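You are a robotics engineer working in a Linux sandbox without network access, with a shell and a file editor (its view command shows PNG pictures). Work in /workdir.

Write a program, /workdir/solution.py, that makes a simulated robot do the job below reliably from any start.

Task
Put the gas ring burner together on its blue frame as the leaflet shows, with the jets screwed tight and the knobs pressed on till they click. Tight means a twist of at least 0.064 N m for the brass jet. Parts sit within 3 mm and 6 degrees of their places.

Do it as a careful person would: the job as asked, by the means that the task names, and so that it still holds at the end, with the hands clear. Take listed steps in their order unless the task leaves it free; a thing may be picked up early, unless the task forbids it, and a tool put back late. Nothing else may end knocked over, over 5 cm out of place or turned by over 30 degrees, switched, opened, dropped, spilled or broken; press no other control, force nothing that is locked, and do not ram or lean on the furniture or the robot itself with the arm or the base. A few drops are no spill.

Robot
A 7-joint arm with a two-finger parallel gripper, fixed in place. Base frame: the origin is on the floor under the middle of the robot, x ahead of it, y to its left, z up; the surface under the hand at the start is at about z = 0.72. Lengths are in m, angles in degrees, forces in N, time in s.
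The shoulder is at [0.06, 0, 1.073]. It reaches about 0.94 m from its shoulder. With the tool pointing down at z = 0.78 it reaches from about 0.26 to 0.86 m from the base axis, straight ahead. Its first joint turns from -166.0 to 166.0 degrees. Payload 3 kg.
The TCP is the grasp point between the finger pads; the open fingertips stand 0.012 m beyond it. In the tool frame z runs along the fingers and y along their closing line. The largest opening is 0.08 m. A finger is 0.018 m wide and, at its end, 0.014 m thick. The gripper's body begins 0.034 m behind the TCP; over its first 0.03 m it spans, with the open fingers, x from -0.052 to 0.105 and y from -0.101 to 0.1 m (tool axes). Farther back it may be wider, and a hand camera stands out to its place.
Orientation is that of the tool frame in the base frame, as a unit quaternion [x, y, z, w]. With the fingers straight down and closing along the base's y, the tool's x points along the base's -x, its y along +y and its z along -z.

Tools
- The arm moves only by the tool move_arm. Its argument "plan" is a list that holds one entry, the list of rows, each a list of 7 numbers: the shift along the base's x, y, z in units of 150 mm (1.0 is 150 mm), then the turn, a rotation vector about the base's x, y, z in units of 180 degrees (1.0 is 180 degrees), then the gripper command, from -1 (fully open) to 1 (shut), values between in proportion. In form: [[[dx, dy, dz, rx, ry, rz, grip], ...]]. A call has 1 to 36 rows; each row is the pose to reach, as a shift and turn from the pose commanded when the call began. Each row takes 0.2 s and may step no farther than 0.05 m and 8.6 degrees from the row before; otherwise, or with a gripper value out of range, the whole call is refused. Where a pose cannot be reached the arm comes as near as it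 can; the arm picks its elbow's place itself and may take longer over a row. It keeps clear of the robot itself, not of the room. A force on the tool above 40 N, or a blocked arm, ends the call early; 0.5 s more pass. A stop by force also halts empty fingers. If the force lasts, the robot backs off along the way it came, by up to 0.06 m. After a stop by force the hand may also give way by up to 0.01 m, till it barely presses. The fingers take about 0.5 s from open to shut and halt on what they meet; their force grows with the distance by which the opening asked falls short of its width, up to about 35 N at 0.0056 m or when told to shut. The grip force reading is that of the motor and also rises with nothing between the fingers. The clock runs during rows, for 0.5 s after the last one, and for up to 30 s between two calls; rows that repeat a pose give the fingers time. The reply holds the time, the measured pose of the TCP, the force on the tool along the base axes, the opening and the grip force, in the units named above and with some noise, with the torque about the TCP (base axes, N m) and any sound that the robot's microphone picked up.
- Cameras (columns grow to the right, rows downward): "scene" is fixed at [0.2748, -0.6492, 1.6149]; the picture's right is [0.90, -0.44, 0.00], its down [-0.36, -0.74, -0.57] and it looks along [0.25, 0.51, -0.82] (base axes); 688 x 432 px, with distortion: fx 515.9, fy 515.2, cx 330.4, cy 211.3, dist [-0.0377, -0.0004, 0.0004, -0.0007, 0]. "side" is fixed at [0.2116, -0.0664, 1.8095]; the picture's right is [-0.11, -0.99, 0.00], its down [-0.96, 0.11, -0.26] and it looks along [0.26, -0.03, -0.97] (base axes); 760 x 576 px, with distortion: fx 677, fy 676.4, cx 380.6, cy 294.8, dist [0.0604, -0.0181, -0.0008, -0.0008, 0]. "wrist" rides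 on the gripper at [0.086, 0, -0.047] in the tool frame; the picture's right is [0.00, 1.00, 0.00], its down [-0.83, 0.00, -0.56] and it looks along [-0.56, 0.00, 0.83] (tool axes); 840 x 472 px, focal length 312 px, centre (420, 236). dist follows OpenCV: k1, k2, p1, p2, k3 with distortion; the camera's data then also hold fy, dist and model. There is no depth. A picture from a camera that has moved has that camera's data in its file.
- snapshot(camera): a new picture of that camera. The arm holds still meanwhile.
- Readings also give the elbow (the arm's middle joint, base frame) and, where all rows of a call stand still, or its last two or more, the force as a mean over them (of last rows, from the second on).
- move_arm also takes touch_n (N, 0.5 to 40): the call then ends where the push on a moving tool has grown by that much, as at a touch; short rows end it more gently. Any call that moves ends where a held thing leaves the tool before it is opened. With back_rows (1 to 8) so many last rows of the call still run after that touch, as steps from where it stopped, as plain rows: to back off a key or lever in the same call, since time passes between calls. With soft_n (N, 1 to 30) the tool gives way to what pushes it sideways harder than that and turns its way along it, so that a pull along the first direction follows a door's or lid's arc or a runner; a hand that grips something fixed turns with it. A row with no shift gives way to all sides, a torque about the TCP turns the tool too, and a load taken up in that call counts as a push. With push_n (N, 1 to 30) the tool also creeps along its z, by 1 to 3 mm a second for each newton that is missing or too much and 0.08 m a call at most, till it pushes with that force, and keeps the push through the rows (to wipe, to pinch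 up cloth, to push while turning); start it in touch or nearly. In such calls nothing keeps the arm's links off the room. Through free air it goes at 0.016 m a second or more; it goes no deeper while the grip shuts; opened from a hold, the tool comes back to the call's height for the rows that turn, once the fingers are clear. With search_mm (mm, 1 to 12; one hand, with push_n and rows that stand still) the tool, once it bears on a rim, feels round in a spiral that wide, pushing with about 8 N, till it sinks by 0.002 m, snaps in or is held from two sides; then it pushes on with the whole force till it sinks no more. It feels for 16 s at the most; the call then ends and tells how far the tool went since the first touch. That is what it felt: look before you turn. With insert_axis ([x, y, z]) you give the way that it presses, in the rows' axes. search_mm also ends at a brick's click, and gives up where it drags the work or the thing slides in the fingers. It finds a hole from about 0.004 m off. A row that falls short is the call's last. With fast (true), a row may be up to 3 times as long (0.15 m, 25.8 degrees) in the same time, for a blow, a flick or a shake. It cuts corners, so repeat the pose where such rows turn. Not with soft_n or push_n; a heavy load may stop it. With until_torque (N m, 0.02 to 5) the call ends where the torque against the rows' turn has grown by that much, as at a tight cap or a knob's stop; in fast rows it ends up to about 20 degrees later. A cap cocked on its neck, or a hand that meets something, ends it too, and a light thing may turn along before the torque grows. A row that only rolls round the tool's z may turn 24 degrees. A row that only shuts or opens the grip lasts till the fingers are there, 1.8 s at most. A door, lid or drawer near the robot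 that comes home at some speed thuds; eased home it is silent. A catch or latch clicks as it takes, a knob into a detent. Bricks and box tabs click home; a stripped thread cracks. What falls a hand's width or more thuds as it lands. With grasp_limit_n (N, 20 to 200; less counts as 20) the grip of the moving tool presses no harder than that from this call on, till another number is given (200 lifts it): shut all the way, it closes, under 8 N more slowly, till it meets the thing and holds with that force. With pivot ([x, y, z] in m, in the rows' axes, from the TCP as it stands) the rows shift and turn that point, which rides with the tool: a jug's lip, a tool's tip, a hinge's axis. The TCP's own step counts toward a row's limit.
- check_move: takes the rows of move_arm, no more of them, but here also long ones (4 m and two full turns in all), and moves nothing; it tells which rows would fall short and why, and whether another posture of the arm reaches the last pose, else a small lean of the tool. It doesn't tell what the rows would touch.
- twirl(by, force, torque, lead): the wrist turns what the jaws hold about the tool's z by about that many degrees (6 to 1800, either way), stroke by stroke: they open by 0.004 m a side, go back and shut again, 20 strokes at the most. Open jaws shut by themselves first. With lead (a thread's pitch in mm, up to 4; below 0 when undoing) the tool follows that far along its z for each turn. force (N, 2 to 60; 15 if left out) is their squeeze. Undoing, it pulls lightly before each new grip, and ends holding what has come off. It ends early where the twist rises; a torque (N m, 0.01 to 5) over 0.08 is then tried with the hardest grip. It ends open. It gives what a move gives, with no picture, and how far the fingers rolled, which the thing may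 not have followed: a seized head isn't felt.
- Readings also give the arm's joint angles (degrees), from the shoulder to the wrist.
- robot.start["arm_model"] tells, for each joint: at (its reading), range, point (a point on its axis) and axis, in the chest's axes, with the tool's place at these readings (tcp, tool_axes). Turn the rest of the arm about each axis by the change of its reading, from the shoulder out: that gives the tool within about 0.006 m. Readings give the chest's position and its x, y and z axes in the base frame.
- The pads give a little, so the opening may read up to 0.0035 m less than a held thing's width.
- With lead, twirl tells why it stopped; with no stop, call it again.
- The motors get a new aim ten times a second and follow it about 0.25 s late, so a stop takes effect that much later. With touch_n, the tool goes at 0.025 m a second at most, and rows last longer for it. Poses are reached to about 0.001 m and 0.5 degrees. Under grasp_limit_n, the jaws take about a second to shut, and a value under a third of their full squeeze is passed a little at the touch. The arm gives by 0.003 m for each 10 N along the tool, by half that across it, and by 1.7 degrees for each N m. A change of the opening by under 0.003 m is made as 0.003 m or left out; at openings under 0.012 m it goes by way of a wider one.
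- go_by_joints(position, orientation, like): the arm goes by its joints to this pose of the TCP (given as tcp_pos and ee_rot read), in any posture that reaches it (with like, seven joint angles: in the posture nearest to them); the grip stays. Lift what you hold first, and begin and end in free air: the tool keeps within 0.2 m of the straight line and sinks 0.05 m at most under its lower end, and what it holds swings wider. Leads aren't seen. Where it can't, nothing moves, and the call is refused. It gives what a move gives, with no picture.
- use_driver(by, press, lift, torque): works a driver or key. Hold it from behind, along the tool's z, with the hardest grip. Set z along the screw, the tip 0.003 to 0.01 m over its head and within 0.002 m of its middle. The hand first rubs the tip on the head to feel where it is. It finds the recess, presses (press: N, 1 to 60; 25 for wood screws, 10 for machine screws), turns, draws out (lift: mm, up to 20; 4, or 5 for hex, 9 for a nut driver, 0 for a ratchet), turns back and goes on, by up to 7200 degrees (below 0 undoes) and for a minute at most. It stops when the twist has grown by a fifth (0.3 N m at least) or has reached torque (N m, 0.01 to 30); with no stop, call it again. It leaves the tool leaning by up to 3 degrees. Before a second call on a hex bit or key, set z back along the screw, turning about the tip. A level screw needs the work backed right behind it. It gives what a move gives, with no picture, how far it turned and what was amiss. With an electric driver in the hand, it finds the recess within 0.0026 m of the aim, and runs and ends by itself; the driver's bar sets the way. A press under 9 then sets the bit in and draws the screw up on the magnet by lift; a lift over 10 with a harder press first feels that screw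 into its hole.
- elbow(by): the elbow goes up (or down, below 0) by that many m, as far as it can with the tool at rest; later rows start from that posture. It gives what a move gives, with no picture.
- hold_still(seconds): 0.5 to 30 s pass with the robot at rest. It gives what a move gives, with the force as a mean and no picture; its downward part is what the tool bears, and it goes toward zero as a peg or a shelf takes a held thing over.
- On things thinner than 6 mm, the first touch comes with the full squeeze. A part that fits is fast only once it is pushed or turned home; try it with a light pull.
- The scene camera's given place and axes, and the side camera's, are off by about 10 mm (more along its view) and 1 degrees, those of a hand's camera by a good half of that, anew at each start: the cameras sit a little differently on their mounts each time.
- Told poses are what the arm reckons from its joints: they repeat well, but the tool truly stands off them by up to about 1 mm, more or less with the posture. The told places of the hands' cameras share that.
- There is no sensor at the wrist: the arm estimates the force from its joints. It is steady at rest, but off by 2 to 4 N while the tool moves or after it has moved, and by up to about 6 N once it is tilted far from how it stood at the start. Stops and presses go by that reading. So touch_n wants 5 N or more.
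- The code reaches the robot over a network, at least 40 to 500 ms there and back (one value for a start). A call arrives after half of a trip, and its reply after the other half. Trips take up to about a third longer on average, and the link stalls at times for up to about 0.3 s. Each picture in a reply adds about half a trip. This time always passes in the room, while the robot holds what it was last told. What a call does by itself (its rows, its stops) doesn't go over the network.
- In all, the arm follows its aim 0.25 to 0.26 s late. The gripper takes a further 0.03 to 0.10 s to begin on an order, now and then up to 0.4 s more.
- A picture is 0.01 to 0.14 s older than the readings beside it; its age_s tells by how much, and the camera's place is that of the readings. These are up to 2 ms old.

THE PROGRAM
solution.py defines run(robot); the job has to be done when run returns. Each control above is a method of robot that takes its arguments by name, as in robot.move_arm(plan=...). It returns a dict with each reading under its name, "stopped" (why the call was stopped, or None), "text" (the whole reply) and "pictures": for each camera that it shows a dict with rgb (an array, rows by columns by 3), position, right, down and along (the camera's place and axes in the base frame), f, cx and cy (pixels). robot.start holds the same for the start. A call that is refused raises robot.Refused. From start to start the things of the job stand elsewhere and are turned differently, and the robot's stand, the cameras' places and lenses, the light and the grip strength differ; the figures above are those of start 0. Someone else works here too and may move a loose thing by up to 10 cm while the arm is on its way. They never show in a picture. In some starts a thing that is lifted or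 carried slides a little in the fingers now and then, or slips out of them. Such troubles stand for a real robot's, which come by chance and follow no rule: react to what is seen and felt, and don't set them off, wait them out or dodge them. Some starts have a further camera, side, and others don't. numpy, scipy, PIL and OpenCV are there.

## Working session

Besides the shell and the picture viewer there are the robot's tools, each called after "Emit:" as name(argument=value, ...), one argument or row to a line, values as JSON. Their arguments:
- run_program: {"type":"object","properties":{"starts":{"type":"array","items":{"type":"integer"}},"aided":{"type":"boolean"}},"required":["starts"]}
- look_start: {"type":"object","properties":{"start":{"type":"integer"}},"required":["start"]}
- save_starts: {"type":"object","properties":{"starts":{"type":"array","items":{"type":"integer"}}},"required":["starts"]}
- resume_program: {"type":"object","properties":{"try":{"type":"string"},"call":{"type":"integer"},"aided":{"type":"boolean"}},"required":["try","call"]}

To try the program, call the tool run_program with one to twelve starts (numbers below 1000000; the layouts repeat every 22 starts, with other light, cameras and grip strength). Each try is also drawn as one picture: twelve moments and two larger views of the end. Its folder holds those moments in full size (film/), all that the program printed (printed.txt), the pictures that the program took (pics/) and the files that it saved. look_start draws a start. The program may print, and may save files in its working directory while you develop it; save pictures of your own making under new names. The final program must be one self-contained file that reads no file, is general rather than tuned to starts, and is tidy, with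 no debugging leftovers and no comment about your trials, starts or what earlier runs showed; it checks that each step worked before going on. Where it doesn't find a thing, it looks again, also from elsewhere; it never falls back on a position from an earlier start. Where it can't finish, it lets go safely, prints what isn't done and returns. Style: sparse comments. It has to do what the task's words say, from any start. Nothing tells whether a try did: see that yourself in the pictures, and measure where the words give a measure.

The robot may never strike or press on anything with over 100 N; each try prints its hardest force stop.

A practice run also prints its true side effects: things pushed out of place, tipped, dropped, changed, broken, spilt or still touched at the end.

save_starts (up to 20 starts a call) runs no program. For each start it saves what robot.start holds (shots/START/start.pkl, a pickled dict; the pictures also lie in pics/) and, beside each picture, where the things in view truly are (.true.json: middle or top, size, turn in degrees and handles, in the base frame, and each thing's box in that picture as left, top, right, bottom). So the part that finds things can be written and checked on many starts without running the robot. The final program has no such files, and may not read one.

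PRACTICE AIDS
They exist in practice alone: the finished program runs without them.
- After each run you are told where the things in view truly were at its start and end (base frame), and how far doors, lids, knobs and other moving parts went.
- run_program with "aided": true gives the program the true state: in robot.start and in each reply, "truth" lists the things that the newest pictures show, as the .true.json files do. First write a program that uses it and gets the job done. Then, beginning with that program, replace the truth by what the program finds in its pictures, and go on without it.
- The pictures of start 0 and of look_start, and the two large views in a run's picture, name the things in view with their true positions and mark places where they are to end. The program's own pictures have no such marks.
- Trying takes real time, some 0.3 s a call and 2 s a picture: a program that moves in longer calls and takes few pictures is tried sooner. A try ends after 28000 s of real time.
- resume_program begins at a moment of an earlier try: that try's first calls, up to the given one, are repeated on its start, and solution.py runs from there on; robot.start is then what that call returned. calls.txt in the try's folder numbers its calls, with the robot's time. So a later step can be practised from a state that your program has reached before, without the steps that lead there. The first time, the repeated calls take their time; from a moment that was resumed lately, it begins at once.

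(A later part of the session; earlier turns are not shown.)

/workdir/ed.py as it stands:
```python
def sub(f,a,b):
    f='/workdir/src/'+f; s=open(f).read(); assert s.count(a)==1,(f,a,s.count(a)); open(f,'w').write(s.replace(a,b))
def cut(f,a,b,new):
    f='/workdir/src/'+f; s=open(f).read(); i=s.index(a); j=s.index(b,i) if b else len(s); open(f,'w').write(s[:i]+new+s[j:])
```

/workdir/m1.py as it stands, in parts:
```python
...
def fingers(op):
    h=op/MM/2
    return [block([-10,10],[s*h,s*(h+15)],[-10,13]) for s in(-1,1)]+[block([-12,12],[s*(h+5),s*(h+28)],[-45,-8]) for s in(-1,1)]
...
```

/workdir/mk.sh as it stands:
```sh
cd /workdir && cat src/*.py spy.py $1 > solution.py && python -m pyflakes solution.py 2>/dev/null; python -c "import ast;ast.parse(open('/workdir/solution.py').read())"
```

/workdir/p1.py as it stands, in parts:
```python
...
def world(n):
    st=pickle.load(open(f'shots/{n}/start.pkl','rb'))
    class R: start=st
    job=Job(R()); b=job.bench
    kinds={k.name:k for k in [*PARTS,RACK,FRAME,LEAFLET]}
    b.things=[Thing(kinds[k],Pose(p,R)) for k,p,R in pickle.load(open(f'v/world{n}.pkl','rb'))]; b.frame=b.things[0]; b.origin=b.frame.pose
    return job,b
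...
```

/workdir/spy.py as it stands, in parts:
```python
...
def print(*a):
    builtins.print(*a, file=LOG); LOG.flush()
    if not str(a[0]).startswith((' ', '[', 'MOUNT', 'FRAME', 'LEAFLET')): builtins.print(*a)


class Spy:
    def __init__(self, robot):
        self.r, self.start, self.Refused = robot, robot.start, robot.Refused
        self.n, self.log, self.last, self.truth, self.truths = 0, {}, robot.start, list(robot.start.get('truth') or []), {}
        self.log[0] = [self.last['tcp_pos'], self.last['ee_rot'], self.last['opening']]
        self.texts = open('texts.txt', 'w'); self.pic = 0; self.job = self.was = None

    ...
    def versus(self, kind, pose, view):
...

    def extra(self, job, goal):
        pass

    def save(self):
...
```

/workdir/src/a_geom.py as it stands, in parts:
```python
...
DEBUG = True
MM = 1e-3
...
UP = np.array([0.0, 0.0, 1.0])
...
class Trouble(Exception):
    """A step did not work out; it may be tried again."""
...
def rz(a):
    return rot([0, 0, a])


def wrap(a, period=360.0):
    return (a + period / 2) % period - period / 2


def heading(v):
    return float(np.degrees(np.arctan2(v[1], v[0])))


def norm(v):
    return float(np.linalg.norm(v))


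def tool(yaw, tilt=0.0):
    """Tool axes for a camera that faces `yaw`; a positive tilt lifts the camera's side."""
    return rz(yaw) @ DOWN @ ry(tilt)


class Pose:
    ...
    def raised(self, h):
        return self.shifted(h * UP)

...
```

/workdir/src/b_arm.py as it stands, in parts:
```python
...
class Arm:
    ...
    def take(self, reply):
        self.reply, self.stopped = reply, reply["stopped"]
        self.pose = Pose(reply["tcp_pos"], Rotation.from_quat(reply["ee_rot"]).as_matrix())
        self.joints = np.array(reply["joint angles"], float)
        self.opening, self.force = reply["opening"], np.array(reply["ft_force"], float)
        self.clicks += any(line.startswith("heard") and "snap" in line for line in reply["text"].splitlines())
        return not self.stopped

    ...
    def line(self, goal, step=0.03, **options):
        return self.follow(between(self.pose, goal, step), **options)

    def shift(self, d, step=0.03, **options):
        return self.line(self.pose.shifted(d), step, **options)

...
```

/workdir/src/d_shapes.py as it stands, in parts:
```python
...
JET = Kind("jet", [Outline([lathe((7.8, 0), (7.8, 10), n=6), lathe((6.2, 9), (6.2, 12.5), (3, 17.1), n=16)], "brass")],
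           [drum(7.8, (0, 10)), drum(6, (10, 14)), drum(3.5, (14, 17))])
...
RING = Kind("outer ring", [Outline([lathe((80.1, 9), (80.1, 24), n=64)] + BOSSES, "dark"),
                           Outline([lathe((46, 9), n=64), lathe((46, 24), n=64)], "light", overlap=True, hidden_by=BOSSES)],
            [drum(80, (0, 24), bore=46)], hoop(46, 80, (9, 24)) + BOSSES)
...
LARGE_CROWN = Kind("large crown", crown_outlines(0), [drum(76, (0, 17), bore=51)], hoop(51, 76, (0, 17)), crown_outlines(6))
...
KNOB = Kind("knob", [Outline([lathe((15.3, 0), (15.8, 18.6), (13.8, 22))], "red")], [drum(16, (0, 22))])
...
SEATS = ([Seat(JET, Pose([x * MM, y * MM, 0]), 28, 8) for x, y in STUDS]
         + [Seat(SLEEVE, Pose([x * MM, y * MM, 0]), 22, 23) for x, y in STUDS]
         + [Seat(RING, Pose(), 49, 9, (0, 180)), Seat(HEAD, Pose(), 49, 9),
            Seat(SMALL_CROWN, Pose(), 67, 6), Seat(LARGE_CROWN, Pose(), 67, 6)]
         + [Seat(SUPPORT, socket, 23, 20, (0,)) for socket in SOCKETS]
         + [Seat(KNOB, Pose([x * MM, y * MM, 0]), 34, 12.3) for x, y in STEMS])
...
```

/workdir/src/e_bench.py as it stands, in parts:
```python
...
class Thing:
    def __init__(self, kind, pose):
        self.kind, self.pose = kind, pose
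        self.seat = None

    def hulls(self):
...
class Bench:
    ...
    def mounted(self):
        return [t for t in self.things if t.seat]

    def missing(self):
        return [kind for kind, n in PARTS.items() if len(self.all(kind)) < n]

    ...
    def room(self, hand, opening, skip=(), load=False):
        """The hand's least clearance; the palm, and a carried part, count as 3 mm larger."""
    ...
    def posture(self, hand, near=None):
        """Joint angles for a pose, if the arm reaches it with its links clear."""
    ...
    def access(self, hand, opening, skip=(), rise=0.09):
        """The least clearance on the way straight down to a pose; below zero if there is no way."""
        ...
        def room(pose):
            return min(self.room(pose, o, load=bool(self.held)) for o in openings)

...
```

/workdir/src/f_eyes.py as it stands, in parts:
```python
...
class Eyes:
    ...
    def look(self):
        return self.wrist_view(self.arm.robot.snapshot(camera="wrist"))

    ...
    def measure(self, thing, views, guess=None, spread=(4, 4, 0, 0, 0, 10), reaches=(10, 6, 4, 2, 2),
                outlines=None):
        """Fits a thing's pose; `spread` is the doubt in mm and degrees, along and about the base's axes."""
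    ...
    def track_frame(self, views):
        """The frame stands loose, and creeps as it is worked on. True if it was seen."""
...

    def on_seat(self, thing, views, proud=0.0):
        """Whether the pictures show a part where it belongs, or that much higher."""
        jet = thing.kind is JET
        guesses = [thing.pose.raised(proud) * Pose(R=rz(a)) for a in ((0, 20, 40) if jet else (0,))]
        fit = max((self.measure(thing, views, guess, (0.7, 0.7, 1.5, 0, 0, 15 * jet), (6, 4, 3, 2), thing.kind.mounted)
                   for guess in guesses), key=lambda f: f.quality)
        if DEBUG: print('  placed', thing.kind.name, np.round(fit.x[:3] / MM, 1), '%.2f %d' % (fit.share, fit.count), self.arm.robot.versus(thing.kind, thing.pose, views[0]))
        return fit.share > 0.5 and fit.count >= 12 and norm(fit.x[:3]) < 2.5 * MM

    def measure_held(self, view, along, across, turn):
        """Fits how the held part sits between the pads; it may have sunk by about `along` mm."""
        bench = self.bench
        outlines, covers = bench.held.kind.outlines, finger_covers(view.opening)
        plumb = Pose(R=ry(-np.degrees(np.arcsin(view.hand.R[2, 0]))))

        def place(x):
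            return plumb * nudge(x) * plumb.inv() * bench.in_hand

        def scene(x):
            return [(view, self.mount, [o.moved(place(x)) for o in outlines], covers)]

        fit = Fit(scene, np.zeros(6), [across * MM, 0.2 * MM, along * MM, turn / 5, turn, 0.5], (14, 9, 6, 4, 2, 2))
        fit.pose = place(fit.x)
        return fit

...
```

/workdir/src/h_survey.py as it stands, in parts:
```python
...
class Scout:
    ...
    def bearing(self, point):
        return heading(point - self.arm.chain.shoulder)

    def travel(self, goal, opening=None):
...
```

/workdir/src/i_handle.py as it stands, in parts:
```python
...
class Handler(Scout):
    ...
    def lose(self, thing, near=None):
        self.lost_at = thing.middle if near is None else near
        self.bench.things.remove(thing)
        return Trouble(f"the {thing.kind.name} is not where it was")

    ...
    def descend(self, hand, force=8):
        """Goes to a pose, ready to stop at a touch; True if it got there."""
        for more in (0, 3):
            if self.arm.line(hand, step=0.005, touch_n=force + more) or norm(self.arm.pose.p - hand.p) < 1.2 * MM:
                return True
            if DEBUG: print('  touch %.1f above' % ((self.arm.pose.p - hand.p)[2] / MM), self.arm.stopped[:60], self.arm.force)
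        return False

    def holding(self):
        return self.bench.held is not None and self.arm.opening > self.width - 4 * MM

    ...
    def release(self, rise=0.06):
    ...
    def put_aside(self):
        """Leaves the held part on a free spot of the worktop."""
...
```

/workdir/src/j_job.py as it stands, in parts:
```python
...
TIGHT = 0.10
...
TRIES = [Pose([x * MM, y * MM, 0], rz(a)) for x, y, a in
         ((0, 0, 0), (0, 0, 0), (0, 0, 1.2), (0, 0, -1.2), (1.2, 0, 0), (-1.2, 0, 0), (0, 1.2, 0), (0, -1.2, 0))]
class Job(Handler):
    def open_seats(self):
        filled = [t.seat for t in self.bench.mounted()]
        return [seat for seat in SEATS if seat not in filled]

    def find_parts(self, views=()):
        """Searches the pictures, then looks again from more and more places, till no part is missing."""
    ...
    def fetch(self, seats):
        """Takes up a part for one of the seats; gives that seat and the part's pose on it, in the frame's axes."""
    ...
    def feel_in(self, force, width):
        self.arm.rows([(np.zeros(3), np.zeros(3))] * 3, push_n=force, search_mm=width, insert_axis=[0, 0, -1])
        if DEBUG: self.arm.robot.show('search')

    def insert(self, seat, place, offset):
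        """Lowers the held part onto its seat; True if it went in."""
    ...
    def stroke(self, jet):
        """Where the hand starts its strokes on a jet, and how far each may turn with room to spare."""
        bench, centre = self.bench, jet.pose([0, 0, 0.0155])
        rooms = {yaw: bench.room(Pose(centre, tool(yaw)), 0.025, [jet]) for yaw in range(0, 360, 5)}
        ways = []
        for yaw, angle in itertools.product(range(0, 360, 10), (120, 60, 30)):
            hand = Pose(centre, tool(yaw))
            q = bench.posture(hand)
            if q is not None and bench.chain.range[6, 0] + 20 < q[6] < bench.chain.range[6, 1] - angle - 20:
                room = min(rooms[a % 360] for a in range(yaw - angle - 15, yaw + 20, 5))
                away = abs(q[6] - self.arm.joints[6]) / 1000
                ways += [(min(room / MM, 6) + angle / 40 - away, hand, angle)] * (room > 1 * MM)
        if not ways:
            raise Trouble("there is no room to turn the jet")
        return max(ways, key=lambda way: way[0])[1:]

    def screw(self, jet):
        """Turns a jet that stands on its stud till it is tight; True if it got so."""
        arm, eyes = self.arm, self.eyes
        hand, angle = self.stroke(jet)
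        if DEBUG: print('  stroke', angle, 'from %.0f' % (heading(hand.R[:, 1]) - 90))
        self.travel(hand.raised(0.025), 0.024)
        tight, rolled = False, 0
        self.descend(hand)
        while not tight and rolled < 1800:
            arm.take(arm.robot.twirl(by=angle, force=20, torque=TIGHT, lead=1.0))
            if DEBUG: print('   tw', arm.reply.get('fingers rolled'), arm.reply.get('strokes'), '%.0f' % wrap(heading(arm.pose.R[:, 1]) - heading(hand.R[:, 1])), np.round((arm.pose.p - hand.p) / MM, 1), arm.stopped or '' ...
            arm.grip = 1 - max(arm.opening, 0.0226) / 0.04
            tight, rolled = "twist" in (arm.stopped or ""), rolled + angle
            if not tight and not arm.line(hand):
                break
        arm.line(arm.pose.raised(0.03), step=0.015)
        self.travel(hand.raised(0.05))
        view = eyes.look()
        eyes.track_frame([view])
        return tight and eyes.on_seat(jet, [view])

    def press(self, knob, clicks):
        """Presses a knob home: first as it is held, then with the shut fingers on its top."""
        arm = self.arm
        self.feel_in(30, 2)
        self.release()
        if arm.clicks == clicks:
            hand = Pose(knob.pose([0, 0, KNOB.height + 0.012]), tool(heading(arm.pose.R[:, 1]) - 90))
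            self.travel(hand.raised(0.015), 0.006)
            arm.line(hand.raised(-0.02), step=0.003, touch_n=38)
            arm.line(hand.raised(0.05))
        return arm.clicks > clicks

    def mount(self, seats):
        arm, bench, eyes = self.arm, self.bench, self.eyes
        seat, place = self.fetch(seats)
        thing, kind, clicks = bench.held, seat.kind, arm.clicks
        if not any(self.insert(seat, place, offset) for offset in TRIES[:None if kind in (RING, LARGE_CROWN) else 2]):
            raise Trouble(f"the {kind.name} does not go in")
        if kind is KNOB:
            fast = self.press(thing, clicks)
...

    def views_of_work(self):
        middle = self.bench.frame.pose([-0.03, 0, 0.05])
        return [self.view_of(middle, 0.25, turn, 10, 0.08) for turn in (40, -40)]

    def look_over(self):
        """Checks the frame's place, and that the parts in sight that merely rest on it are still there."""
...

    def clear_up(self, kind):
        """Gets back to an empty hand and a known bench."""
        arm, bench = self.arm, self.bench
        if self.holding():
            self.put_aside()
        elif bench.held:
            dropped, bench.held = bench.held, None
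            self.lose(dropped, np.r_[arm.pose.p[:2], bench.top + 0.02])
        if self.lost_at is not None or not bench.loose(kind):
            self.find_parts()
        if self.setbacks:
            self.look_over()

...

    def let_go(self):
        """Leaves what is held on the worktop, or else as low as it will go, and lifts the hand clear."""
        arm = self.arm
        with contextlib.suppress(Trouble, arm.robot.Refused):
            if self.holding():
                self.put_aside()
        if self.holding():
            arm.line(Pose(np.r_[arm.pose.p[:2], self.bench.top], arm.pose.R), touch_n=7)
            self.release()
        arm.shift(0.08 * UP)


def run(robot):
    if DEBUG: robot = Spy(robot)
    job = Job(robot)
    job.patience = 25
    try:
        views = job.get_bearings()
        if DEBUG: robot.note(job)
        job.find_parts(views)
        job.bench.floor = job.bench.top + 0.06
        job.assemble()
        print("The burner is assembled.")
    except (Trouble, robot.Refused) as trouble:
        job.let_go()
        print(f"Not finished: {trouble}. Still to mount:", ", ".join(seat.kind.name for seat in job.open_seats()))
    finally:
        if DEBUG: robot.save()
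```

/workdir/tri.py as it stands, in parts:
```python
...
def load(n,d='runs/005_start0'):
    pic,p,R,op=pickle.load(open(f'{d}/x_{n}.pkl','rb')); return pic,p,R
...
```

```bash
cd /workdir; cat > /tmp/e.py <<'E'
import sys; sys.path.insert(0,'/workdir')
from ed import *
sub('j_job.py','''                away = abs(q[6] - self.arm.joints[6]) / 1000
                ways += [(min(room / MM, 6) + angle / 40 - away, hand, angle)] * (room > 1 * MM)
''','''                if room > 1 * MM:
                    ways.append((min(room / MM, 6) + angle / 40 - abs(q[6] + angle / 2 + 20) / 1000, hand, angle))
''')
sub('e_bench.py','''        self.seat = None
''','''        self.seat, self.done = None, False
''')
cut('f_eyes.py','    def on_seat','    def measure_held','''    def on_seat(self, thing, views, proud=0.0):
        """Whether the pictures show a part where it belongs, or up to `proud` mm higher."""
        jet = thing.kind is JET
        guesses = [thing.pose.raised(proud / 2 * MM) * Pose(R=rz(a)) for a in ((0, 20, 40) if jet else (0,))]
        fit = max((self.measure(thing, views, guess, (0.7, 0.7, 1.5 + proud / 2, 0, 0, 15 * jet), (7, 4, 3, 2), thing.kind.mounted)
                   for guess in guesses), key=lambda f: f.quality)
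        if DEBUG: print('  placed', thing.kind.name, np.round(fit.x[:3] / MM, 1), '%.2f %d' % (fit.share, fit.count), self.arm.robot.versus(thing.kind, thing.pose, views[0]))
        return fit.share > 0.5 and fit.count >= 12 and norm(fit.x[:3]) < (2.5 + proud / 2) * MM

''')
cut('j_job.py','    def screw(self','    def views_of_work','''    def screw(self, jet):
        """Turns a jet that stands on its stud till it is tight."""
        arm, eyes = self.arm, self.eyes
        hand, angle = self.stroke(jet)
        if DEBUG: print('  stroke', angle, 'from %.0f' % (heading(hand.R[:, 1]) - 90))
        self.travel(hand.raised(0.025), 0.024)
        free, tight, rolled = self.descend(hand), False, 0
        while free and not tight and rolled < 1900:
            arm.take(arm.robot.twirl(by=angle, force=20, torque=TIGHT, lead=1.0))
            if DEBUG: print('   tw', arm.reply.get('fingers rolled'), arm.reply.get('strokes'), '%.0f' % wrap(heading(arm.pose.R[:, 1]) - heading(hand.R[:, 1])), np.round((arm.pose.p - hand.p) / MM, 1), arm.stopped or '')
            arm.grip = 1 - max(arm.opening, 0.0226) / 0.04
            tight, rolled = "torque asked" in (arm.stopped or ""), rolled + angle
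            free = arm.line(hand)
        arm.shift(0.04 * UP, step=0.015)
        view = eyes.look()
        eyes.track_frame([view])
        if rolled >= 1900 and not tight:
            raise self.lose(jet)
        if not tight or not eyes.on_seat(jet, [view]):
            raise Trouble("the jet is not screwed home")

    def press(self, knob):
        """Presses a knob home with the shut fingers."""
        arm, clicks = self.arm, self.arm.clicks
        hands = [Pose(knob.pose([0, 0, KNOB.height + 0.012]), tool(self.bearing(knob.middle) + turn)) for turn in (0, 45, -45, 90)]
        hand = max(hands, key=lambda h: self.bench.access(h, 0.006, [knob]))
        self.travel(hand.raised(0.02), 0.006)
        arm.line(hand.raised(-0.02), step=0.003, touch_n=38)
        arm.line(hand.raised(0.05))
        if arm.clicks == clicks:
            raise Trouble("the knob has not clicked")

    def mount(self, seats):
        arm, bench = self.arm, self.bench
        seat, place = self.fetch(seats)
        thing, kind, clicks = bench.held, seat.kind, arm.clicks
        if not any(self.insert(seat, place, offset) for offset in TRIES[:None if kind in (RING, LARGE_CROWN) else 2]):
            raise Trouble(f"the {kind.name} does not go in")
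        if kind is KNOB and arm.clicks == clicks:
            self.feel_in(30, 2)
        self.release(0.04 if kind is JET else 0.06)
        thing.pose, thing.seat = bench.frame.pose * place, seat
        self.finish(thing, arm.clicks > clicks)

    def finish(self, thing, clicked=False):
        """Makes sure that a part just put on is on its seat, and fastens it if it is of that kind."""
        eyes, proud = self.eyes, {JET: 4.5, KNOB: 2}.get(thing.kind, 0)
        view = eyes.look()
        eyes.track_frame([view])
        if not eyes.on_seat(thing, [view], proud) and not eyes.on_seat(thing, self.views_of_work(), proud):
            raise self.lose(thing)
        if thing.kind is JET:
            self.screw(thing)
        if thing.kind is KNOB and not clicked:
            self.press(thing)
        thing.done = True

''')
cut('j_job.py','    def clear_up','    def let_go','''    def clear_up(self):
        """Gets back to an empty hand and a known bench."""
        arm, bench = self.arm, self.bench
        if self.holding():
            self.put_aside()
        elif bench.held:
            dropped, bench.held = bench.held, None
            self.lose(dropped, np.r_[arm.pose.p[:2], bench.top + 0.02])
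        if bench.missing():
            self.find_parts()
        self.look_over()
        for thing in bench.mounted():
            if not thing.done:
                self.finish(thing)

    def assemble(self):
        for _ in range(len(SEATS) + 25):
            try:
                if self.setbacks:
                    self.clear_up()
                seats = self.open_seats()
                if not seats:
                    return self.look_over()
                if DEBUG: print('[%.0f s, call %d] %s' % (self.arm.reply['clock'], self.arm.robot.n, seats[0].kind.name)); self.arm.robot.keep(self)
                self.mount([seat for seat in seats if seat.kind is seats[0].kind])
                self.setbacks = 0
            except (Trouble, self.arm.robot.Refused) as trouble:
                self.setbacks += 1
                if self.setbacks > 7:
                    raise
                print("Trying again:", trouble)
        raise Trouble("too much has gone wrong")

''')
sub('j_job.py','    job.patience = 25\n','')
sub('j_job.py','''        print(f"Not finished: {trouble}. Still to mount:", ", ".join(seat.kind.name for seat in job.open_seats()))''',
'''        done = [thing.seat for thing in job.bench.mounted() if thing.done]
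        print(f"Not finished, as {trouble}. Still to do:", ", ".join(seat.kind.name for seat in SEATS if seat not in done))''')
s=open('/workdir/spy.py').read()
s=s.replace('''    def extra(self, job, goal):
        pass
''','''    def keep(self, job):
        b = job.bench; L = lambda p: [p.p.tolist(), p.R.tolist()]
        self.states[self.n] = dict(mount=L(job.eyes.mount), origin=L(b.origin), things=[[t.kind.name, L(t.pose), t.seat and SEATS.index(t.seat), t.done] for t in b.things])
        json.dump(self.states, open('states.json', 'w'))
''').replace("self.job = self.was = None","self.job = self.was = None; self.states = {}")
open('/workdir/spy.py','w').write(s)
E
python /tmp/e.py; sh mk.sh
export OMP_NUM_THREADS=1; (timeout 560 python p1.py 0 1 2 3 4 5 6 7 8 9 10 > /tmp/a.txt 2>&1 &) ; timeout 550 python p1.py 11 12 13 14 15 16 17 18 19 20 21 > /tmp/b.txt 2>&1; sleep 20; cat /tmp/a.txt /tmp/b.txt
```

```text
0 7s mv0>0 mv0>0 up45>-25 je/120 up45>-25 je/120 up-25>48 je/120 sl sl sl ri he cr cr su su su su kn kn
1 8s up45>-20 je/120 up-20>48[2] je/30 mv-10>-28[1] up-20>48 je/120 sl sl sl ri he cr cr su su su su(10) kn kn
2 5s up-25>48 je/120 up-25>48 je/120 up-25>48 je/120 sl sl sl ri he cr cr su su su mv-10>-10[2] su kn kn
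3 6s mv10>10 up-20>48 je/120 up-20>48 je/60 mv-10>-10[3] up-20>48 je/120 sl sl sl ri he cr cr su su su su(30)!via-carry kn kn
4 8s mv0>0 up-20>48 je/120 up-25>48!via-down je/120 mv-10>-10 up45>-25 je/120 sl sl sl ri he cr(30) cr su su su su(10) kn kn
5 7s mv0>0 up45>-20 je/120 up35>-28 je/120 mv0>0 up45>-25 je/120 sl sl sl ri he(-10) cr cr su su su su(10) kn(-20) kn
6 8s mv0>0 up45>-25 je/120 up-20>48[2] je/120 mv0>0[3] up-25>48 je/120 sl sl sl ri he cr cr su su su su(10) kn kn(-20)
7 26s up-20>48[2] je/120 mv0>0 up45>-25 je/30 up-25>48 je/120 sl sl SU:mv0>0 mv*40>40[4] sl ri he cr(-30) cr su su su su kn kn
8 9s up-25>48 je/120 up-25>48 je/120 up40>-28 je/120 sl sl sl ri he cr cr su su su su(42)!via-carry kn kn
9 24s up35>-28 je/120 mv10>10[3] up45>-20 je/60 SU:mv0>0 SU:mv0>0 STUCK jet[ 0.0996 -0.2769  0.0068] sl sl sl(42) ri he cr cr su su su su kn kn
10 10s mv0>-28 up-25>48 je/120 up-25>48 je/120 mv-10>-10[4] up45>-25 je/120 sl sl sl ri he cr cr su su su su(10) kn(-10) kn
11 6s up-25>48 je/120 up-25>48 je/120 mv0>0 up45>-20 je/120 sl sl sl(-10) ri he cr cr su su su(-10) su(42)!via-carry kn kn
12 8s up-20>48 je/120 up-25>48[3] je/60 up45>-20 je/120 sl sl sl ri he cr(-10) cr su su su su(10) kn(-20) kn
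13 5s up45>-20 je/120 up-20>48 je/120 up-25>48 je/120 sl sl sl ri unseen cr(-10) cr su su su su kn kn
14 38s up-20>48[2] je/120 SU:mv0>0 mv0>0[4] up45>-25 je/60 SL:mv*-20>-20[3] mv40>40[2] up-25>48 je/120 sl sl sl ri he cr cr su su su su kn kn
15 5s up-25>48 je/120 up45>-20 je/30 up-20>48 je/120 sl sl sl(-10) ri he cr cr su su su su kn kn
16 10s up45>-20 je/120 up-25>48 je/30 mv-25>-25[3] up-25>48 je/120 sl sl sl ri he cr cr su su su su(10) kn(-10) kn
17 7s up35>-28!via-carry je/120 up-25>48 je/60 mv0>0 up-25>48 je/120 sl sl sl ri he cr(-10) cr su su su su kn kn
18 12s up40>-25 je/120 up-25>48 je/60 SU:mv0>0 mv5>5 up-25>48 je/120 sl sl sl ri he cr(-30) cr su su su su(10) kn kn
19 14s mv0>0 up-20>48 je/120 up-25>48 je/60 SU:mv0>0 mv20>20[3] up-25>48 je/120 sl sl sl ri he cr cr su su su su(42)!via-carry kn kn
20 6s mv0>0 up45>-20 je/120 up45>-25 je/30 up-25>48 je/120 sl sl sl ri he cr cr su su su su kn kn
21 6s mv0>0 up-20>48 je/120 up-20>48[2] je/120 mv45>45 up-20>48 je/120 sl sl sl ri he cr(-10) cr(-10) su su su(-10) su(42)!via-carry kn kn
```

```bash
cd /workdir; cat > /tmp/t.py <<'E'
import sys; sys.path.insert(0,'/workdir')
from p1 import *
for n in (1,7,15,16,20,3,9,12):
    job,b=world(n)
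    for seat in SEATS[:3]:
        c=(b.frame.pose*seat.pose)([0,0,.0155]); s=''; 
        for yaw in range(-180,180,5):
            h=Pose(c,tool(yaw)); r=b.room(h,.025)/MM; q=b.posture(h)
            s+= '_' if q is None else ('#' if r<0 else str(int(min(r,9))))
        if '#' in s: print(n,s)
E
OMP_NUM_THREADS=1 python /tmp/t.py; cat p2.py; python - <<'E'
import pickle
print(pickle.load(open('/workdir/shots/0/start.pkl','rb'))['arm_model']['range'])
E
```

```text
1 ###________99999999999999995############0899992##########0799995########
15 #####_________9999999999999994#############699994###########499994######
16 ##________99999999999999999971############399995###########2999971######
20 ##________9999999999999999980############4999970##########1999980#######
3 99990#######________999999999999999999990############4999970##########59
9 ________99999999999999999999982############899997###########6999982#####
12 ##________9999999999999999999951#########7999999852#######4999999951####
from p1 import *
def top(b,out):
    im=np.full((800,1000,3),200,np.uint8); inv=b.frame.pose.inv()
    def px(p): return np.c_[600-p[:,1]*1000,400-p[:,0]*1000].astype(np.int32)
    for s in FIXTURES:
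        c=s.pose(np.array(list(itertools.product(*[(-h-s.radius*(i<2),h+s.radius*(i<2)) for i,h in enumerate(s.half)])))); cv2.polylines(im,[cv2.convexHull(px(c))],True,(0,0,0))
    for t in b.things:
        for h in t.hulls(): cv2.fillConvexPoly(im,cv2.convexHull(px(inv(h))),{JET:(0,160,255),KNOB:(0,0,255),FRAME:(200,120,0),SLEEVE:(255,255,255),RACK:(80,140,200),LEAFLET:(230,230,230)}.get(t.kind,(40,40,40)))
    for t in b.all(SUPPORT):
        for h in t.hulls(): cv2.fillConvexPoly(im,cv2.convexHull(px(inv(h))),(40,40,40))
    c=px(inv(b.chain.shoulder[None]))[0]
    for r in (780,850): cv2.circle(im,(int(c[0]),int(c[1])),r,(0,150,0))
    return im[150:750,450:]
if __name__=='__main__':
  ims=[]
  for n in map(int,sys.argv[1:]):
    job,b=world(n); im=np.ascontiguousarray(top(b,None)); cv2.putText(im,str(n),(10,30),0,1,(0,0,0),2); ims.append(im)
    for t in b.loose(JET)+b.loose(SLEEVE):
        gs=handling_grasps(t,b.top); ok=[g for g in gs if b.access(t.pose*g.hand,g.gap)>0]
        if len(ok)<6:
            reach=[g for g in gs if b.posture(t.pose*g.hand) is not None]
            print(n,t.kind.name,np.round(b.frame.pose.inv()(t.middle)/MM),'r %.3f'%norm((t.middle-b.chain.shoulder)[:2]),'ok',len(ok),'reach',len(reach),'of',len(gs),'best room %.1f'%(max([b.room(t.pose*g.hand,g.gap) for g in reach] or [-1])/MM))
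  mont(ims,'v/m.png',3,.9)
[[-164.0, 164.0], [-99.0, 99.0], [-164.0, 164.0], [6.0, 174.0], [-164.0, 164.0], [-33.0, 179.0], [-209.0, 119.0]]
```

```bash
cd /workdir; cat > /tmp/e.py <<'E'
import sys; sys.path.insert(0,'/workdir')
from ed import *
cut('j_job.py','        ways = []\n        for yaw, angle','        if not ways:','''        ways = []
        for yaw, angle in itertools.product(rooms, (120, 60)):
            hand = Pose(centre, tool(yaw))
            q = bench.posture(hand)
            spare = -1 if q is None else bench.chain.range[6, 1] - q[6] - angle
            room, wider = (min(rooms[a % 360] for a in range(yaw - angle - more, yaw + more + 1, 5)) for more in (5, 20))
            if spare > 4 and room > 1 * MM:
                merit = min(room / MM, 6) + 3 * (wider > MM) + angle / 40 - abs(spare - 70) / 100
                ways.append((merit, hand, angle))
''')
E
python /tmp/e.py; sh mk.sh
```

```text
(no output)
```

Emit:
run_program(
  starts=[15,8,7],
  aided=true,
)

```text
start 15: the program ran to its end; ended at 1612 s after 738 calls; force stops 0; side effects: none; picture: runs/012_start15/film.png
truly, at the start (base frame, m): air sleeve middle [0.801, -0.293, 0.738], turned 143.0 degrees; air sleeve middle [0.541, -0.231, 0.738], turned 144.0 degrees; air sleeve middle [0.784, -0.222, 0.738], turned 54.0 degrees; outer burner ring middle [0.409, 0.289, 0.732], turned 167.0 degrees; inner burner head middle [0.689, 0.227, 0.732], turned 68.0 degrees; large brass crown middle [0.721, 0.509, 0.728], turned 1.0 degrees; small brass crown middle [0.584, 0.308, 0.728], turned 172.0 degrees; pan support middle [0.652, -0.088, 0.768], turned -13.0 degrees; pan support middle [0.643, -0.131, 0.768], turned -13.0 degrees; pan support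 middle [0.633, -0.173, 0.768], turned -13.0 degrees; pan support middle [0.623, -0.216, 0.768], turned -13.0 degrees; brass jet middle [0.44, 0.05, 0.727], turned -128.0 degrees; brass jet middle [0.451, -0.037, 0.727], turned -143.0 degrees; brass jet middle [0.422, -0.153, 0.727], turned -42.0 degrees; red valve knob middle [0.634, 0.381, 0.731], turned -177.0 degrees; red valve knob middle [0.38, 0.504, 0.731], turned -95.0 degrees
truly, at the end (base frame, m): air sleeve middle [0.65, 0.132, 0.76], turned 174.0 degrees; air sleeve middle [0.651, 0.07, 0.76], turned 143.0 degrees; air sleeve middle [0.65, 0.006, 0.76], turned 98.0 degrees; outer burner ring middle [0.65, 0.07, 0.781], turned 90.0 degrees; inner burner head middle [0.65, 0.07, 0.781], turned 68.0 degrees; large brass crown middle [0.649, 0.07, 0.795], turned -59.0 degrees; small brass crown middle [0.65, 0.07, 0.795], turned 156.0 degrees; pan support middle [0.592, 0.128, 0.783], turned 135.0 degrees; pan support middle [0.708, 0.127, 0.783], turned 45.0 degrees; pan support middle [0.708, 0.012, 0.783], turned -45.0 degrees; pan support middle [0.592, 0.012, 0.783], turned -135.0 degrees; brass jet middle [0.65, 0.133, 0.757], turned 7.0 degrees; brass jet middle [0.65, 0.007, 0.757], turned -159.0 degrees; red valve knob middle [0.634, 0.381, 0.731], turned -177.0 degrees; red valve knob middle [0.521, 0.034, 0.765], turned -153.0 degrees; burner frame middle [0.626, 0.07, 0.743], turned -90.0 degrees
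Trying again: the knob is not where it was
Trying again: the blue frame is not to be seen
Trying again: the blue frame is not to be seen
Trying again: the blue frame is not to be seen
Trying again: the blue frame is not to be seen
Trying again: the blue frame is not to be seen
Trying again: the blue frame is not to be seen
Not finished, as the blue frame is not to be seen. Still to do: knob, knob

start 8: the program ran to its end; ended at 1273 s after 506 calls; force stops 0; side effects: none; picture: runs/012_start8/film.png
truly, at the start (base frame, m): air sleeve middle [0.498, -0.017, 0.738], turned 37.0 degrees; air sleeve middle [0.492, -0.391, 0.738], turned 134.0 degrees; air sleeve middle [0.404, -0.275, 0.738], turned 76.0 degrees; outer burner ring middle [0.405, 0.138, 0.732], turned 31.0 degrees; inner burner head middle [0.658, 0.008, 0.732], turned 73.0 degrees; large brass crown middle [0.81, 0.22, 0.728], turned 6.0 degrees; small brass crown middle [0.691, 0.089, 0.729], turned 99.0 degrees; pan support middle [0.686, -0.363, 0.768], turned 2.0 degrees; pan support middle [0.687, -0.407, 0.768], turned 2.0 degrees; pan support middle [0.689, -0.451, 0.768], turned 2.0 degrees; pan support middle [0.69, -0.495, 0.768], turned 2.0 degrees; brass jet middle [0.443, -0.517, 0.727], turned -93.0 degrees; brass jet middle [0.604, -0.442, 0.727], turned 139.0 degrees; brass jet middle [0.404, -0.424, 0.727], turned 117.0 degrees; red valve knob middle [0.797, 0.077, 0.731], turned 97.0 degrees; red valve knob middle [0.674, 0.163, 0.731], turned 52.0 degrees
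truly, at the end (base frame, m): air sleeve middle [0.65, -0.18, 0.76], turned 21.0 degrees; air sleeve middle [0.65, -0.243, 0.76], turned 149.0 degrees; air sleeve middle [0.327, -0.361, 0.733], turned 137.0 degrees; outer burner ring middle [0.405, 0.138, 0.732], turned 31.0 degrees; inner burner head middle [0.658, 0.008, 0.732], turned 73.0 degrees; large brass crown middle [0.81, 0.22, 0.728], turned 6.0 degrees; small brass crown middle [0.691, 0.089, 0.729], turned 99.0 degrees; pan support middle [0.686, -0.363, 0.768], turned 2.0 degrees; pan support middle [0.687, -0.407, 0.768], turned 2.0 degrees; pan support middle [0.689, -0.451, 0.768], turned 2.0 degrees; pan support middle [0.69, -0.495, 0.768], turned 2.0 degrees; brass jet middle [0.65, -0.243, 0.757], turned -26.0 degrees; brass jet middle [0.65, -0.117, 0.757], turned 171.0 degrees; brass jet middle [0.65, -0.18, 0.757], turned -24.0 degrees; red valve knob middle [0.797, 0.077, 0.731], turned 97.0 degrees; red valve knob middle [0.674, 0.163, 0.731], turned 52.0 degrees
Trying again: the arm was stopped: stopped in row 4: the held thing left the tool; the commanded pose is now the measured one
Trying again: no air sleeve is to be seen
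Trying again: no air sleeve is to be seen
Trying again: no air sleeve is to be seen
Trying again: no air sleeve is to be seen
Trying again: no air sleeve is to be seen
Trying again: no air sleeve is to be seen
Trying again: no air sleeve is to be seen
Not finished, as no air sleeve is to be seen. Still to do: air sleeve, outer ring, inner head, small crown, large crown, pan support, pan support, pan support, pan support, knob, knob

start 7: the program ran to its end; ended at 1872 s after 768 calls; force stops 0; side effects: none; picture: runs/012_start7/film.png
truly, at the start (base frame, m): air sleeve middle [0.837, 0.009, 0.738], turned 144.0 degrees; air sleeve middle [0.567, 0.105, 0.738], turned -114.0 degrees; air sleeve middle [0.918, 0.195, 0.738], turned 115.0 degrees; outer burner ring middle [0.45, 0.439, 0.732], turned -43.0 degrees; inner burner head middle [0.596, 0.523, 0.732], turned 141.0 degrees; large brass crown middle [0.276, 0.632, 0.728], turned -122.0 degrees; small brass crown middle [0.66, 0.622, 0.728], turned -13.0 degrees; pan support middle [0.73, 0.163, 0.768], turned 57.0 degrees; pan support middle [0.766, 0.139, 0.768], turned 57.0 degrees; pan support middle [0.803, 0.115, 0.768], turned 57.0 degrees; pan support middle [0.84, 0.091, 0.768], turned 57.0 degrees; brass jet middle [0.498, 0.135, 0.727], turned -86.0 degrees; brass jet middle [0.473, 0.255, 0.727], turned 54.0 degrees; brass jet middle [0.692, -0.086, 0.727], turned -60.0 degrees; red valve knob middle [0.286, 0.356, 0.731], turned 0.0 degrees; red valve knob middle [0.353, 0.151, 0.731], turned -20.0 degrees
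truly, at the end (base frame, m): air sleeve middle [0.702, 0.288, 0.76], turned -126.0 degrees; air sleeve middle [0.658, 0.333, 0.76], turned -98.0 degrees; air sleeve middle [0.613, 0.378, 0.76], turned -37.0 degrees; outer burner ring middle [0.658, 0.333, 0.781], turned -45.0 degrees; inner burner head middle [0.658, 0.334, 0.781], turned 126.0 degrees; large brass crown middle [0.658, 0.332, 0.795], turned -167.0 degrees; small brass crown middle [0.658, 0.333, 0.795], turned -14.0 degrees; pan support middle [0.74, 0.333, 0.783], turned 0.0 degrees; pan support middle [0.576, 0.332, 0.783], turned 180.0 degrees; pan support middle [0.658, 0.25, 0.783], turned -90.0 degrees; pan support middle [0.658, 0.415, 0.783], turned 90.0 degrees; brass jet middle [0.658, 0.333, 0.757], turned 23.0 degrees; brass jet middle [0.702, 0.288, 0.757], turned -164.0 degrees; brass jet middle [0.613, 0.377, 0.757], turned 37.0 degrees; red valve knob middle [0.286, 0.356, 0.731], turned 0.0 degrees; red valve knob middle [0.353, 0.151, 0.731], turned -20.0 degrees
Trying again: the small crown sits badly in the fingers
Trying again: the pan support is not where it was
Trying again: the blue frame is not to be seen
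Trying again: the blue frame is not to be seen
Trying again: the blue frame is not to be seen
Trying again: the blue frame is not to be seen
Trying again: the blue frame is not to be seen
Trying again: the blue frame is not to be seen
Not finished, as the blue frame is not to be seen. Still to do: pan support, knob, knob
```

```bash
cd /workdir; sed -n 20,75p runs/012_start15/log.txt | cut -c1-200; echo ...; grep -n -A40 "call.*knob" runs/012_start15/log.txt | head -60 | cut -c1-220
```

```text
  found jet [ 0.459 -0.032  0.727] -57 share 1.00 n 143 err 0.40 True
  found jet [0.446 0.057 0.727] -42 share 1.00 n 141 err 0.43 True
  found jet [ 0.416 -0.147  0.727] 46 share 1.00 n 93 err 0.49 True
[30 s, call 18] jet
  inspect jet [-0.5 -0.1  0. ] share 1.00 n 47 err 0.27 pic 21 TRUE [-0.1 -0.4 -0.4] tilt 90/90
  close [ 0.5 -0.   0. ] 0.95 61 sight 8.8 pic 23 TRUE [-0.4  0.  -0.4] tilt 90/90
  shut 14.8 of 15.2 tilt -20 roll 0 grip 38.7 off [-0.5  0.5  0.3]
  held [-0.2 -0.  -0. ] 1.00/0.40 [ 0.1 -1.4  0. ] 1.00/0.14 [ 0.1 -1.3 -0.4] 1.00/0.15 pic 28 TRUE [-0.1 -0.2 -0.7] tilt 22/22
  inspect jet [0.7 0.4 0. ] share 1.00 n 53 err 0.16 pic 33 TRUE [-0.2  0.2 -1.2] tilt 0/0
  close [ 0.1 -0.1  0. ] 1.00 74 sight 8.2 pic 35 TRUE [-0.4  0.3 -1.2] tilt 0/0
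  shut 13.3 of 13.5 tilt 0 roll 0 grip 38.4 off [-0.1  0.2  0.5]
  held [-0.4 -0.1 -0. ] 1.00/0.26 [ 0.  -0.3 -0. ] 1.00/0.18 [ 0.2 -0.4 -0.8] 1.00/0.17 pic 40 TRUE [-0.3  0.3 -0.7] tilt 0/0
  frame [-0.14 -0.21  0.03] 0.88/0.55 796 [-0.14 -0.21  0.03] 0.88/0.55 797 
  down 4.2 True [-1.7  0.6  0.8]
  frame [ 0.24 -0.04 -0.02] 0.90/0.55 751 [ 0.24 -0.05 -0.02] 0.89/0.54 750 
  placed jet [-0.1 -0.   2.2] 1.00 66 pic 45 TRUE [-0.4  0.3  3.8] tilt 0/0
  stroke 120 from 80
   tw 120.0 2 -120 [-0.3  0.1 -0.9] 
   tw 120.0 2 -120 [-0.4  0.  -0.2] 
   tw 120.0 2 -120 [-0.2 -0.1 -0.1] 
   tw 120.0 2 -120 [-0.6  0.2 -0.5] 
   tw 120.0 2 -120 [-0.3  0.2  0.3] 
   tw 120.0 2 -120 [ 0.  -0.1  0.1] 
   tw 120.0 2 -120 [-0.1 -0.1 -0.8] 
   tw 120.0 2 -120 [ 0.2 -0.4  0.1] 
   tw 120.0 2 -120 [-0.5  0.2 -0.2] 
   tw 120.0 2 -120 [-0.1 -0.2 -0.3] 
   tw 120.0 2 -120 [-0.2 -0.2 -0.3] 
   tw 83.0 3 -103 [ 0.1 -0.1 -0.7] the twist at the wrist rose to the torque asked for
  frame [-0.2   0.03 -0.01] 0.83/0.55 1025 [-0.2   0.03 -0.01] 0.83/0.55 1023 
  placed jet [0.1 0.1 0.3] 1.00 64 pic 73 TRUE [-0.1  0.3 -0.2] tilt 0/0
[241 s, call 73] jet
  inspect jet [-0.4 -0.7  0. ] share 1.00 n 56 err 0.35 pic 75 TRUE [-0.2  0.5 -0.4] tilt 90/90
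  close [ 0.2 -0.2  0. ] 1.00 76 sight 7.2 pic 77 TRUE [-0.4  0.5 -0.4] tilt 90/90
  shut 14.8 of 15.2 tilt 45 roll 0 grip 38.5 off [ 0.4 -0.3 -0.5]
  held [-0.4 -0.1 -0.2] 1.00/0.54 [-0.1 -0.2 -0.5] 0.98/0.46 [-0.4  0.2 -2. ] 1.00/0.40 pic 82 TRUE [ 0.   0.2 -1.3] tilt 25/25
  inspect jet [-1.9  0.2  0. ] share 1.00 n 52 err 0.15 pic 87 TRUE [-0.6 -0.3 -1.2] tilt 0/0
  close [ 0.2 -0.1  0. ] 1.00 75 sight 8.2 pic 89 TRUE [-0.7 -0.2 -1.2] tilt 0/0
  shut 13.3 of 13.5 tilt 0 roll 0 grip 38.8 off [ 0.1 -0.4 -0.2]
  held [ 0.  0. -0.] 1.00/0.23 [-0.1  0.1 -0.1] 1.00/0.21 [ 0.   0.1 -1. ] 1.00/0.19 pic 94 TRUE [-0.3  0.1 -0.5] tilt 0/0
  frame [-0.08 -0.15  0.02] 0.71/0.58 627 [-0.09 -0.15  0.03] 0.71/0.57 624 
  down 4.2 True [-1.6  0.7  0.8]
  frame [ 0.15  0.13 -0.  ] 0.77/0.57 766 [ 0.15  0.13 -0.  ] 0.76/0.57 763 
  placed jet [ 0.1 -0.   2.1] 1.00 64 pic 99 TRUE [-0.3  0.3  3.8] tilt 0/0
  stroke 60 from -45
   tw 60.0 1 -60 [-0.2  0.  -0.1] 
   tw 60.0 1 -60 [ 0.   0.4 -0.1] 
   tw 60.0 1 -60 [-0.3 -0.9 -0. ] 
   tw 60.0 1 -60 [ 0.   0.1 -0. ] 
   tw 60.0 1 -60 [ 0.   0.  -0.1] 
   tw 60.0 1 -60 [ 0.   0.1 -0.4] 
   tw 60.0 1 -60 [-0.2 -0.6 -0.2] 
   tw 60.0 1 -60 [ 0.   0.3 -0. ] 
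   tw 60.0 1 -60 [-0.1 -0.1 -0. ] 
   tw 60.0 1 -60 [-0.2 -0.2 -0.4] 
   tw 60.0 1 -60 [-0.1 -0.2 -0. ] 
...
222:[984 s, call 373] knob
223-  inspect knob [-0.1 -0.3  0. ] share 0.88 n 99 err 0.42 pic 376 TRUE [-1.1  0.1 -0.6] tilt 0/0
224-  close [-0.3 -0.3  0. ] 0.81 122 sight 8.2 pic 378 TRUE [-0.7 -0.1 -0.6] tilt 0/0
225-  shut 30.8 of 31.0 tilt 0 roll 0 grip 39.1 off [ 0.4 -0.3 -0.1]
226-  held [-0.9 -0.2 -0.2] 0.77/0.51 [-0.  -0.6  0.1] 0.76/0.47 [-0.3 -0.5  0.3] 0.75/0.48 pic 383 TRUE [-0.9  0.1  0.1] tilt 0/0
227-  frame [-1.29 -0.76  0.06] 0.46/0.56 220 [-1.56 -1.07 -0.04] 0.44/0.46 211 
228-  down 11.8 True [-0.8  1.3  0.7]
229-  ~386 ['the tool went since the first touch: [-0.0035, -0.0027, -0.0101]']
230-  search #386 F [-1.5, 0.2, 4.4] op 0.0304 ['mean force: [-1.26, 0.44, 7.31]', 'the tool went since the first touch: [-0.0035, -0.0027, -0.0101]', 'stopped in row 3: it sank and bears again, or is held from two sides
231-  felt 2.1 [-3.1 -2.9  2.1]
232-  ~387 ['the tool went since the first touch: [-0.0007, -0.0001, -0.0012]', 'heard: snap']
233-  search #387 F [-0.9, 0.6, 1.2] op 0.0304 ['mean force: [-0.75, -0.05, 8.88]', 'the tool went since the first touch: [-0.0007, -0.0001, -0.0012]', 'heard: snap', 'stopped in row 3: it sank and bears again, or is hel
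234-  frame [-1.18  0.49 -0.08] 0.41/0.75 147 [-1.6   1.67  0.04] 0.49/0.43 183 FAR
235-  placed knob [-0.7  0.3 -5. ] 0.42 45 pic 390 TRUE [-6.  -2.  -0.6] tilt 0/0
236-  placed knob [-0.4 -0.   1.3] 0.11 15 pic 394 TRUE [-6.1  1.5 -0.6] tilt 0/0
237-Trying again: the knob is not where it was
238-  frame [-1.31  0.99 -0.2 ] 0.46/0.67 345 [-1.53  1.06 -0.27] 0.47/0.59 352 
239-Trying again: the blue frame is not to be seen
240-  frame [-1.31  1.   -0.2 ] 0.44/0.65 335 [-1.49  0.9  -0.33] 0.44/0.57 336 
241-Trying again: the blue frame is not to be seen
242-  frame [-1.18  1.01 -0.21] 0.45/0.64 344 [-1.36  1.07 -0.3 ] 0.45/0.54 339 
243-Trying again: the blue frame is not to be seen
244-  frame [-1.24  1.01 -0.19] 0.42/0.61 320 [-1.42  0.88 -0.32] 0.45/0.57 337 
245-Trying again: the blue frame is not to be seen
246-  frame [-1.3   0.93 -0.17] 0.44/0.64 332 [-1.48  0.85 -0.28] 0.45/0.59 338 
247-Trying again: the blue frame is not to be seen
248-  frame [-1.16  0.94 -0.19] 0.45/0.63 339 [-1.34  0.93 -0.29] 0.44/0.53 329 
249-Trying again: the blue frame is not to be seen
250-  frame [-1.25  0.96 -0.19] 0.45/0.63 336 [-1.41  1.01 -0.23] 0.45/0.56 339 
251-Not finished, as the blue frame is not to be seen. Still to do: knob, knob
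```

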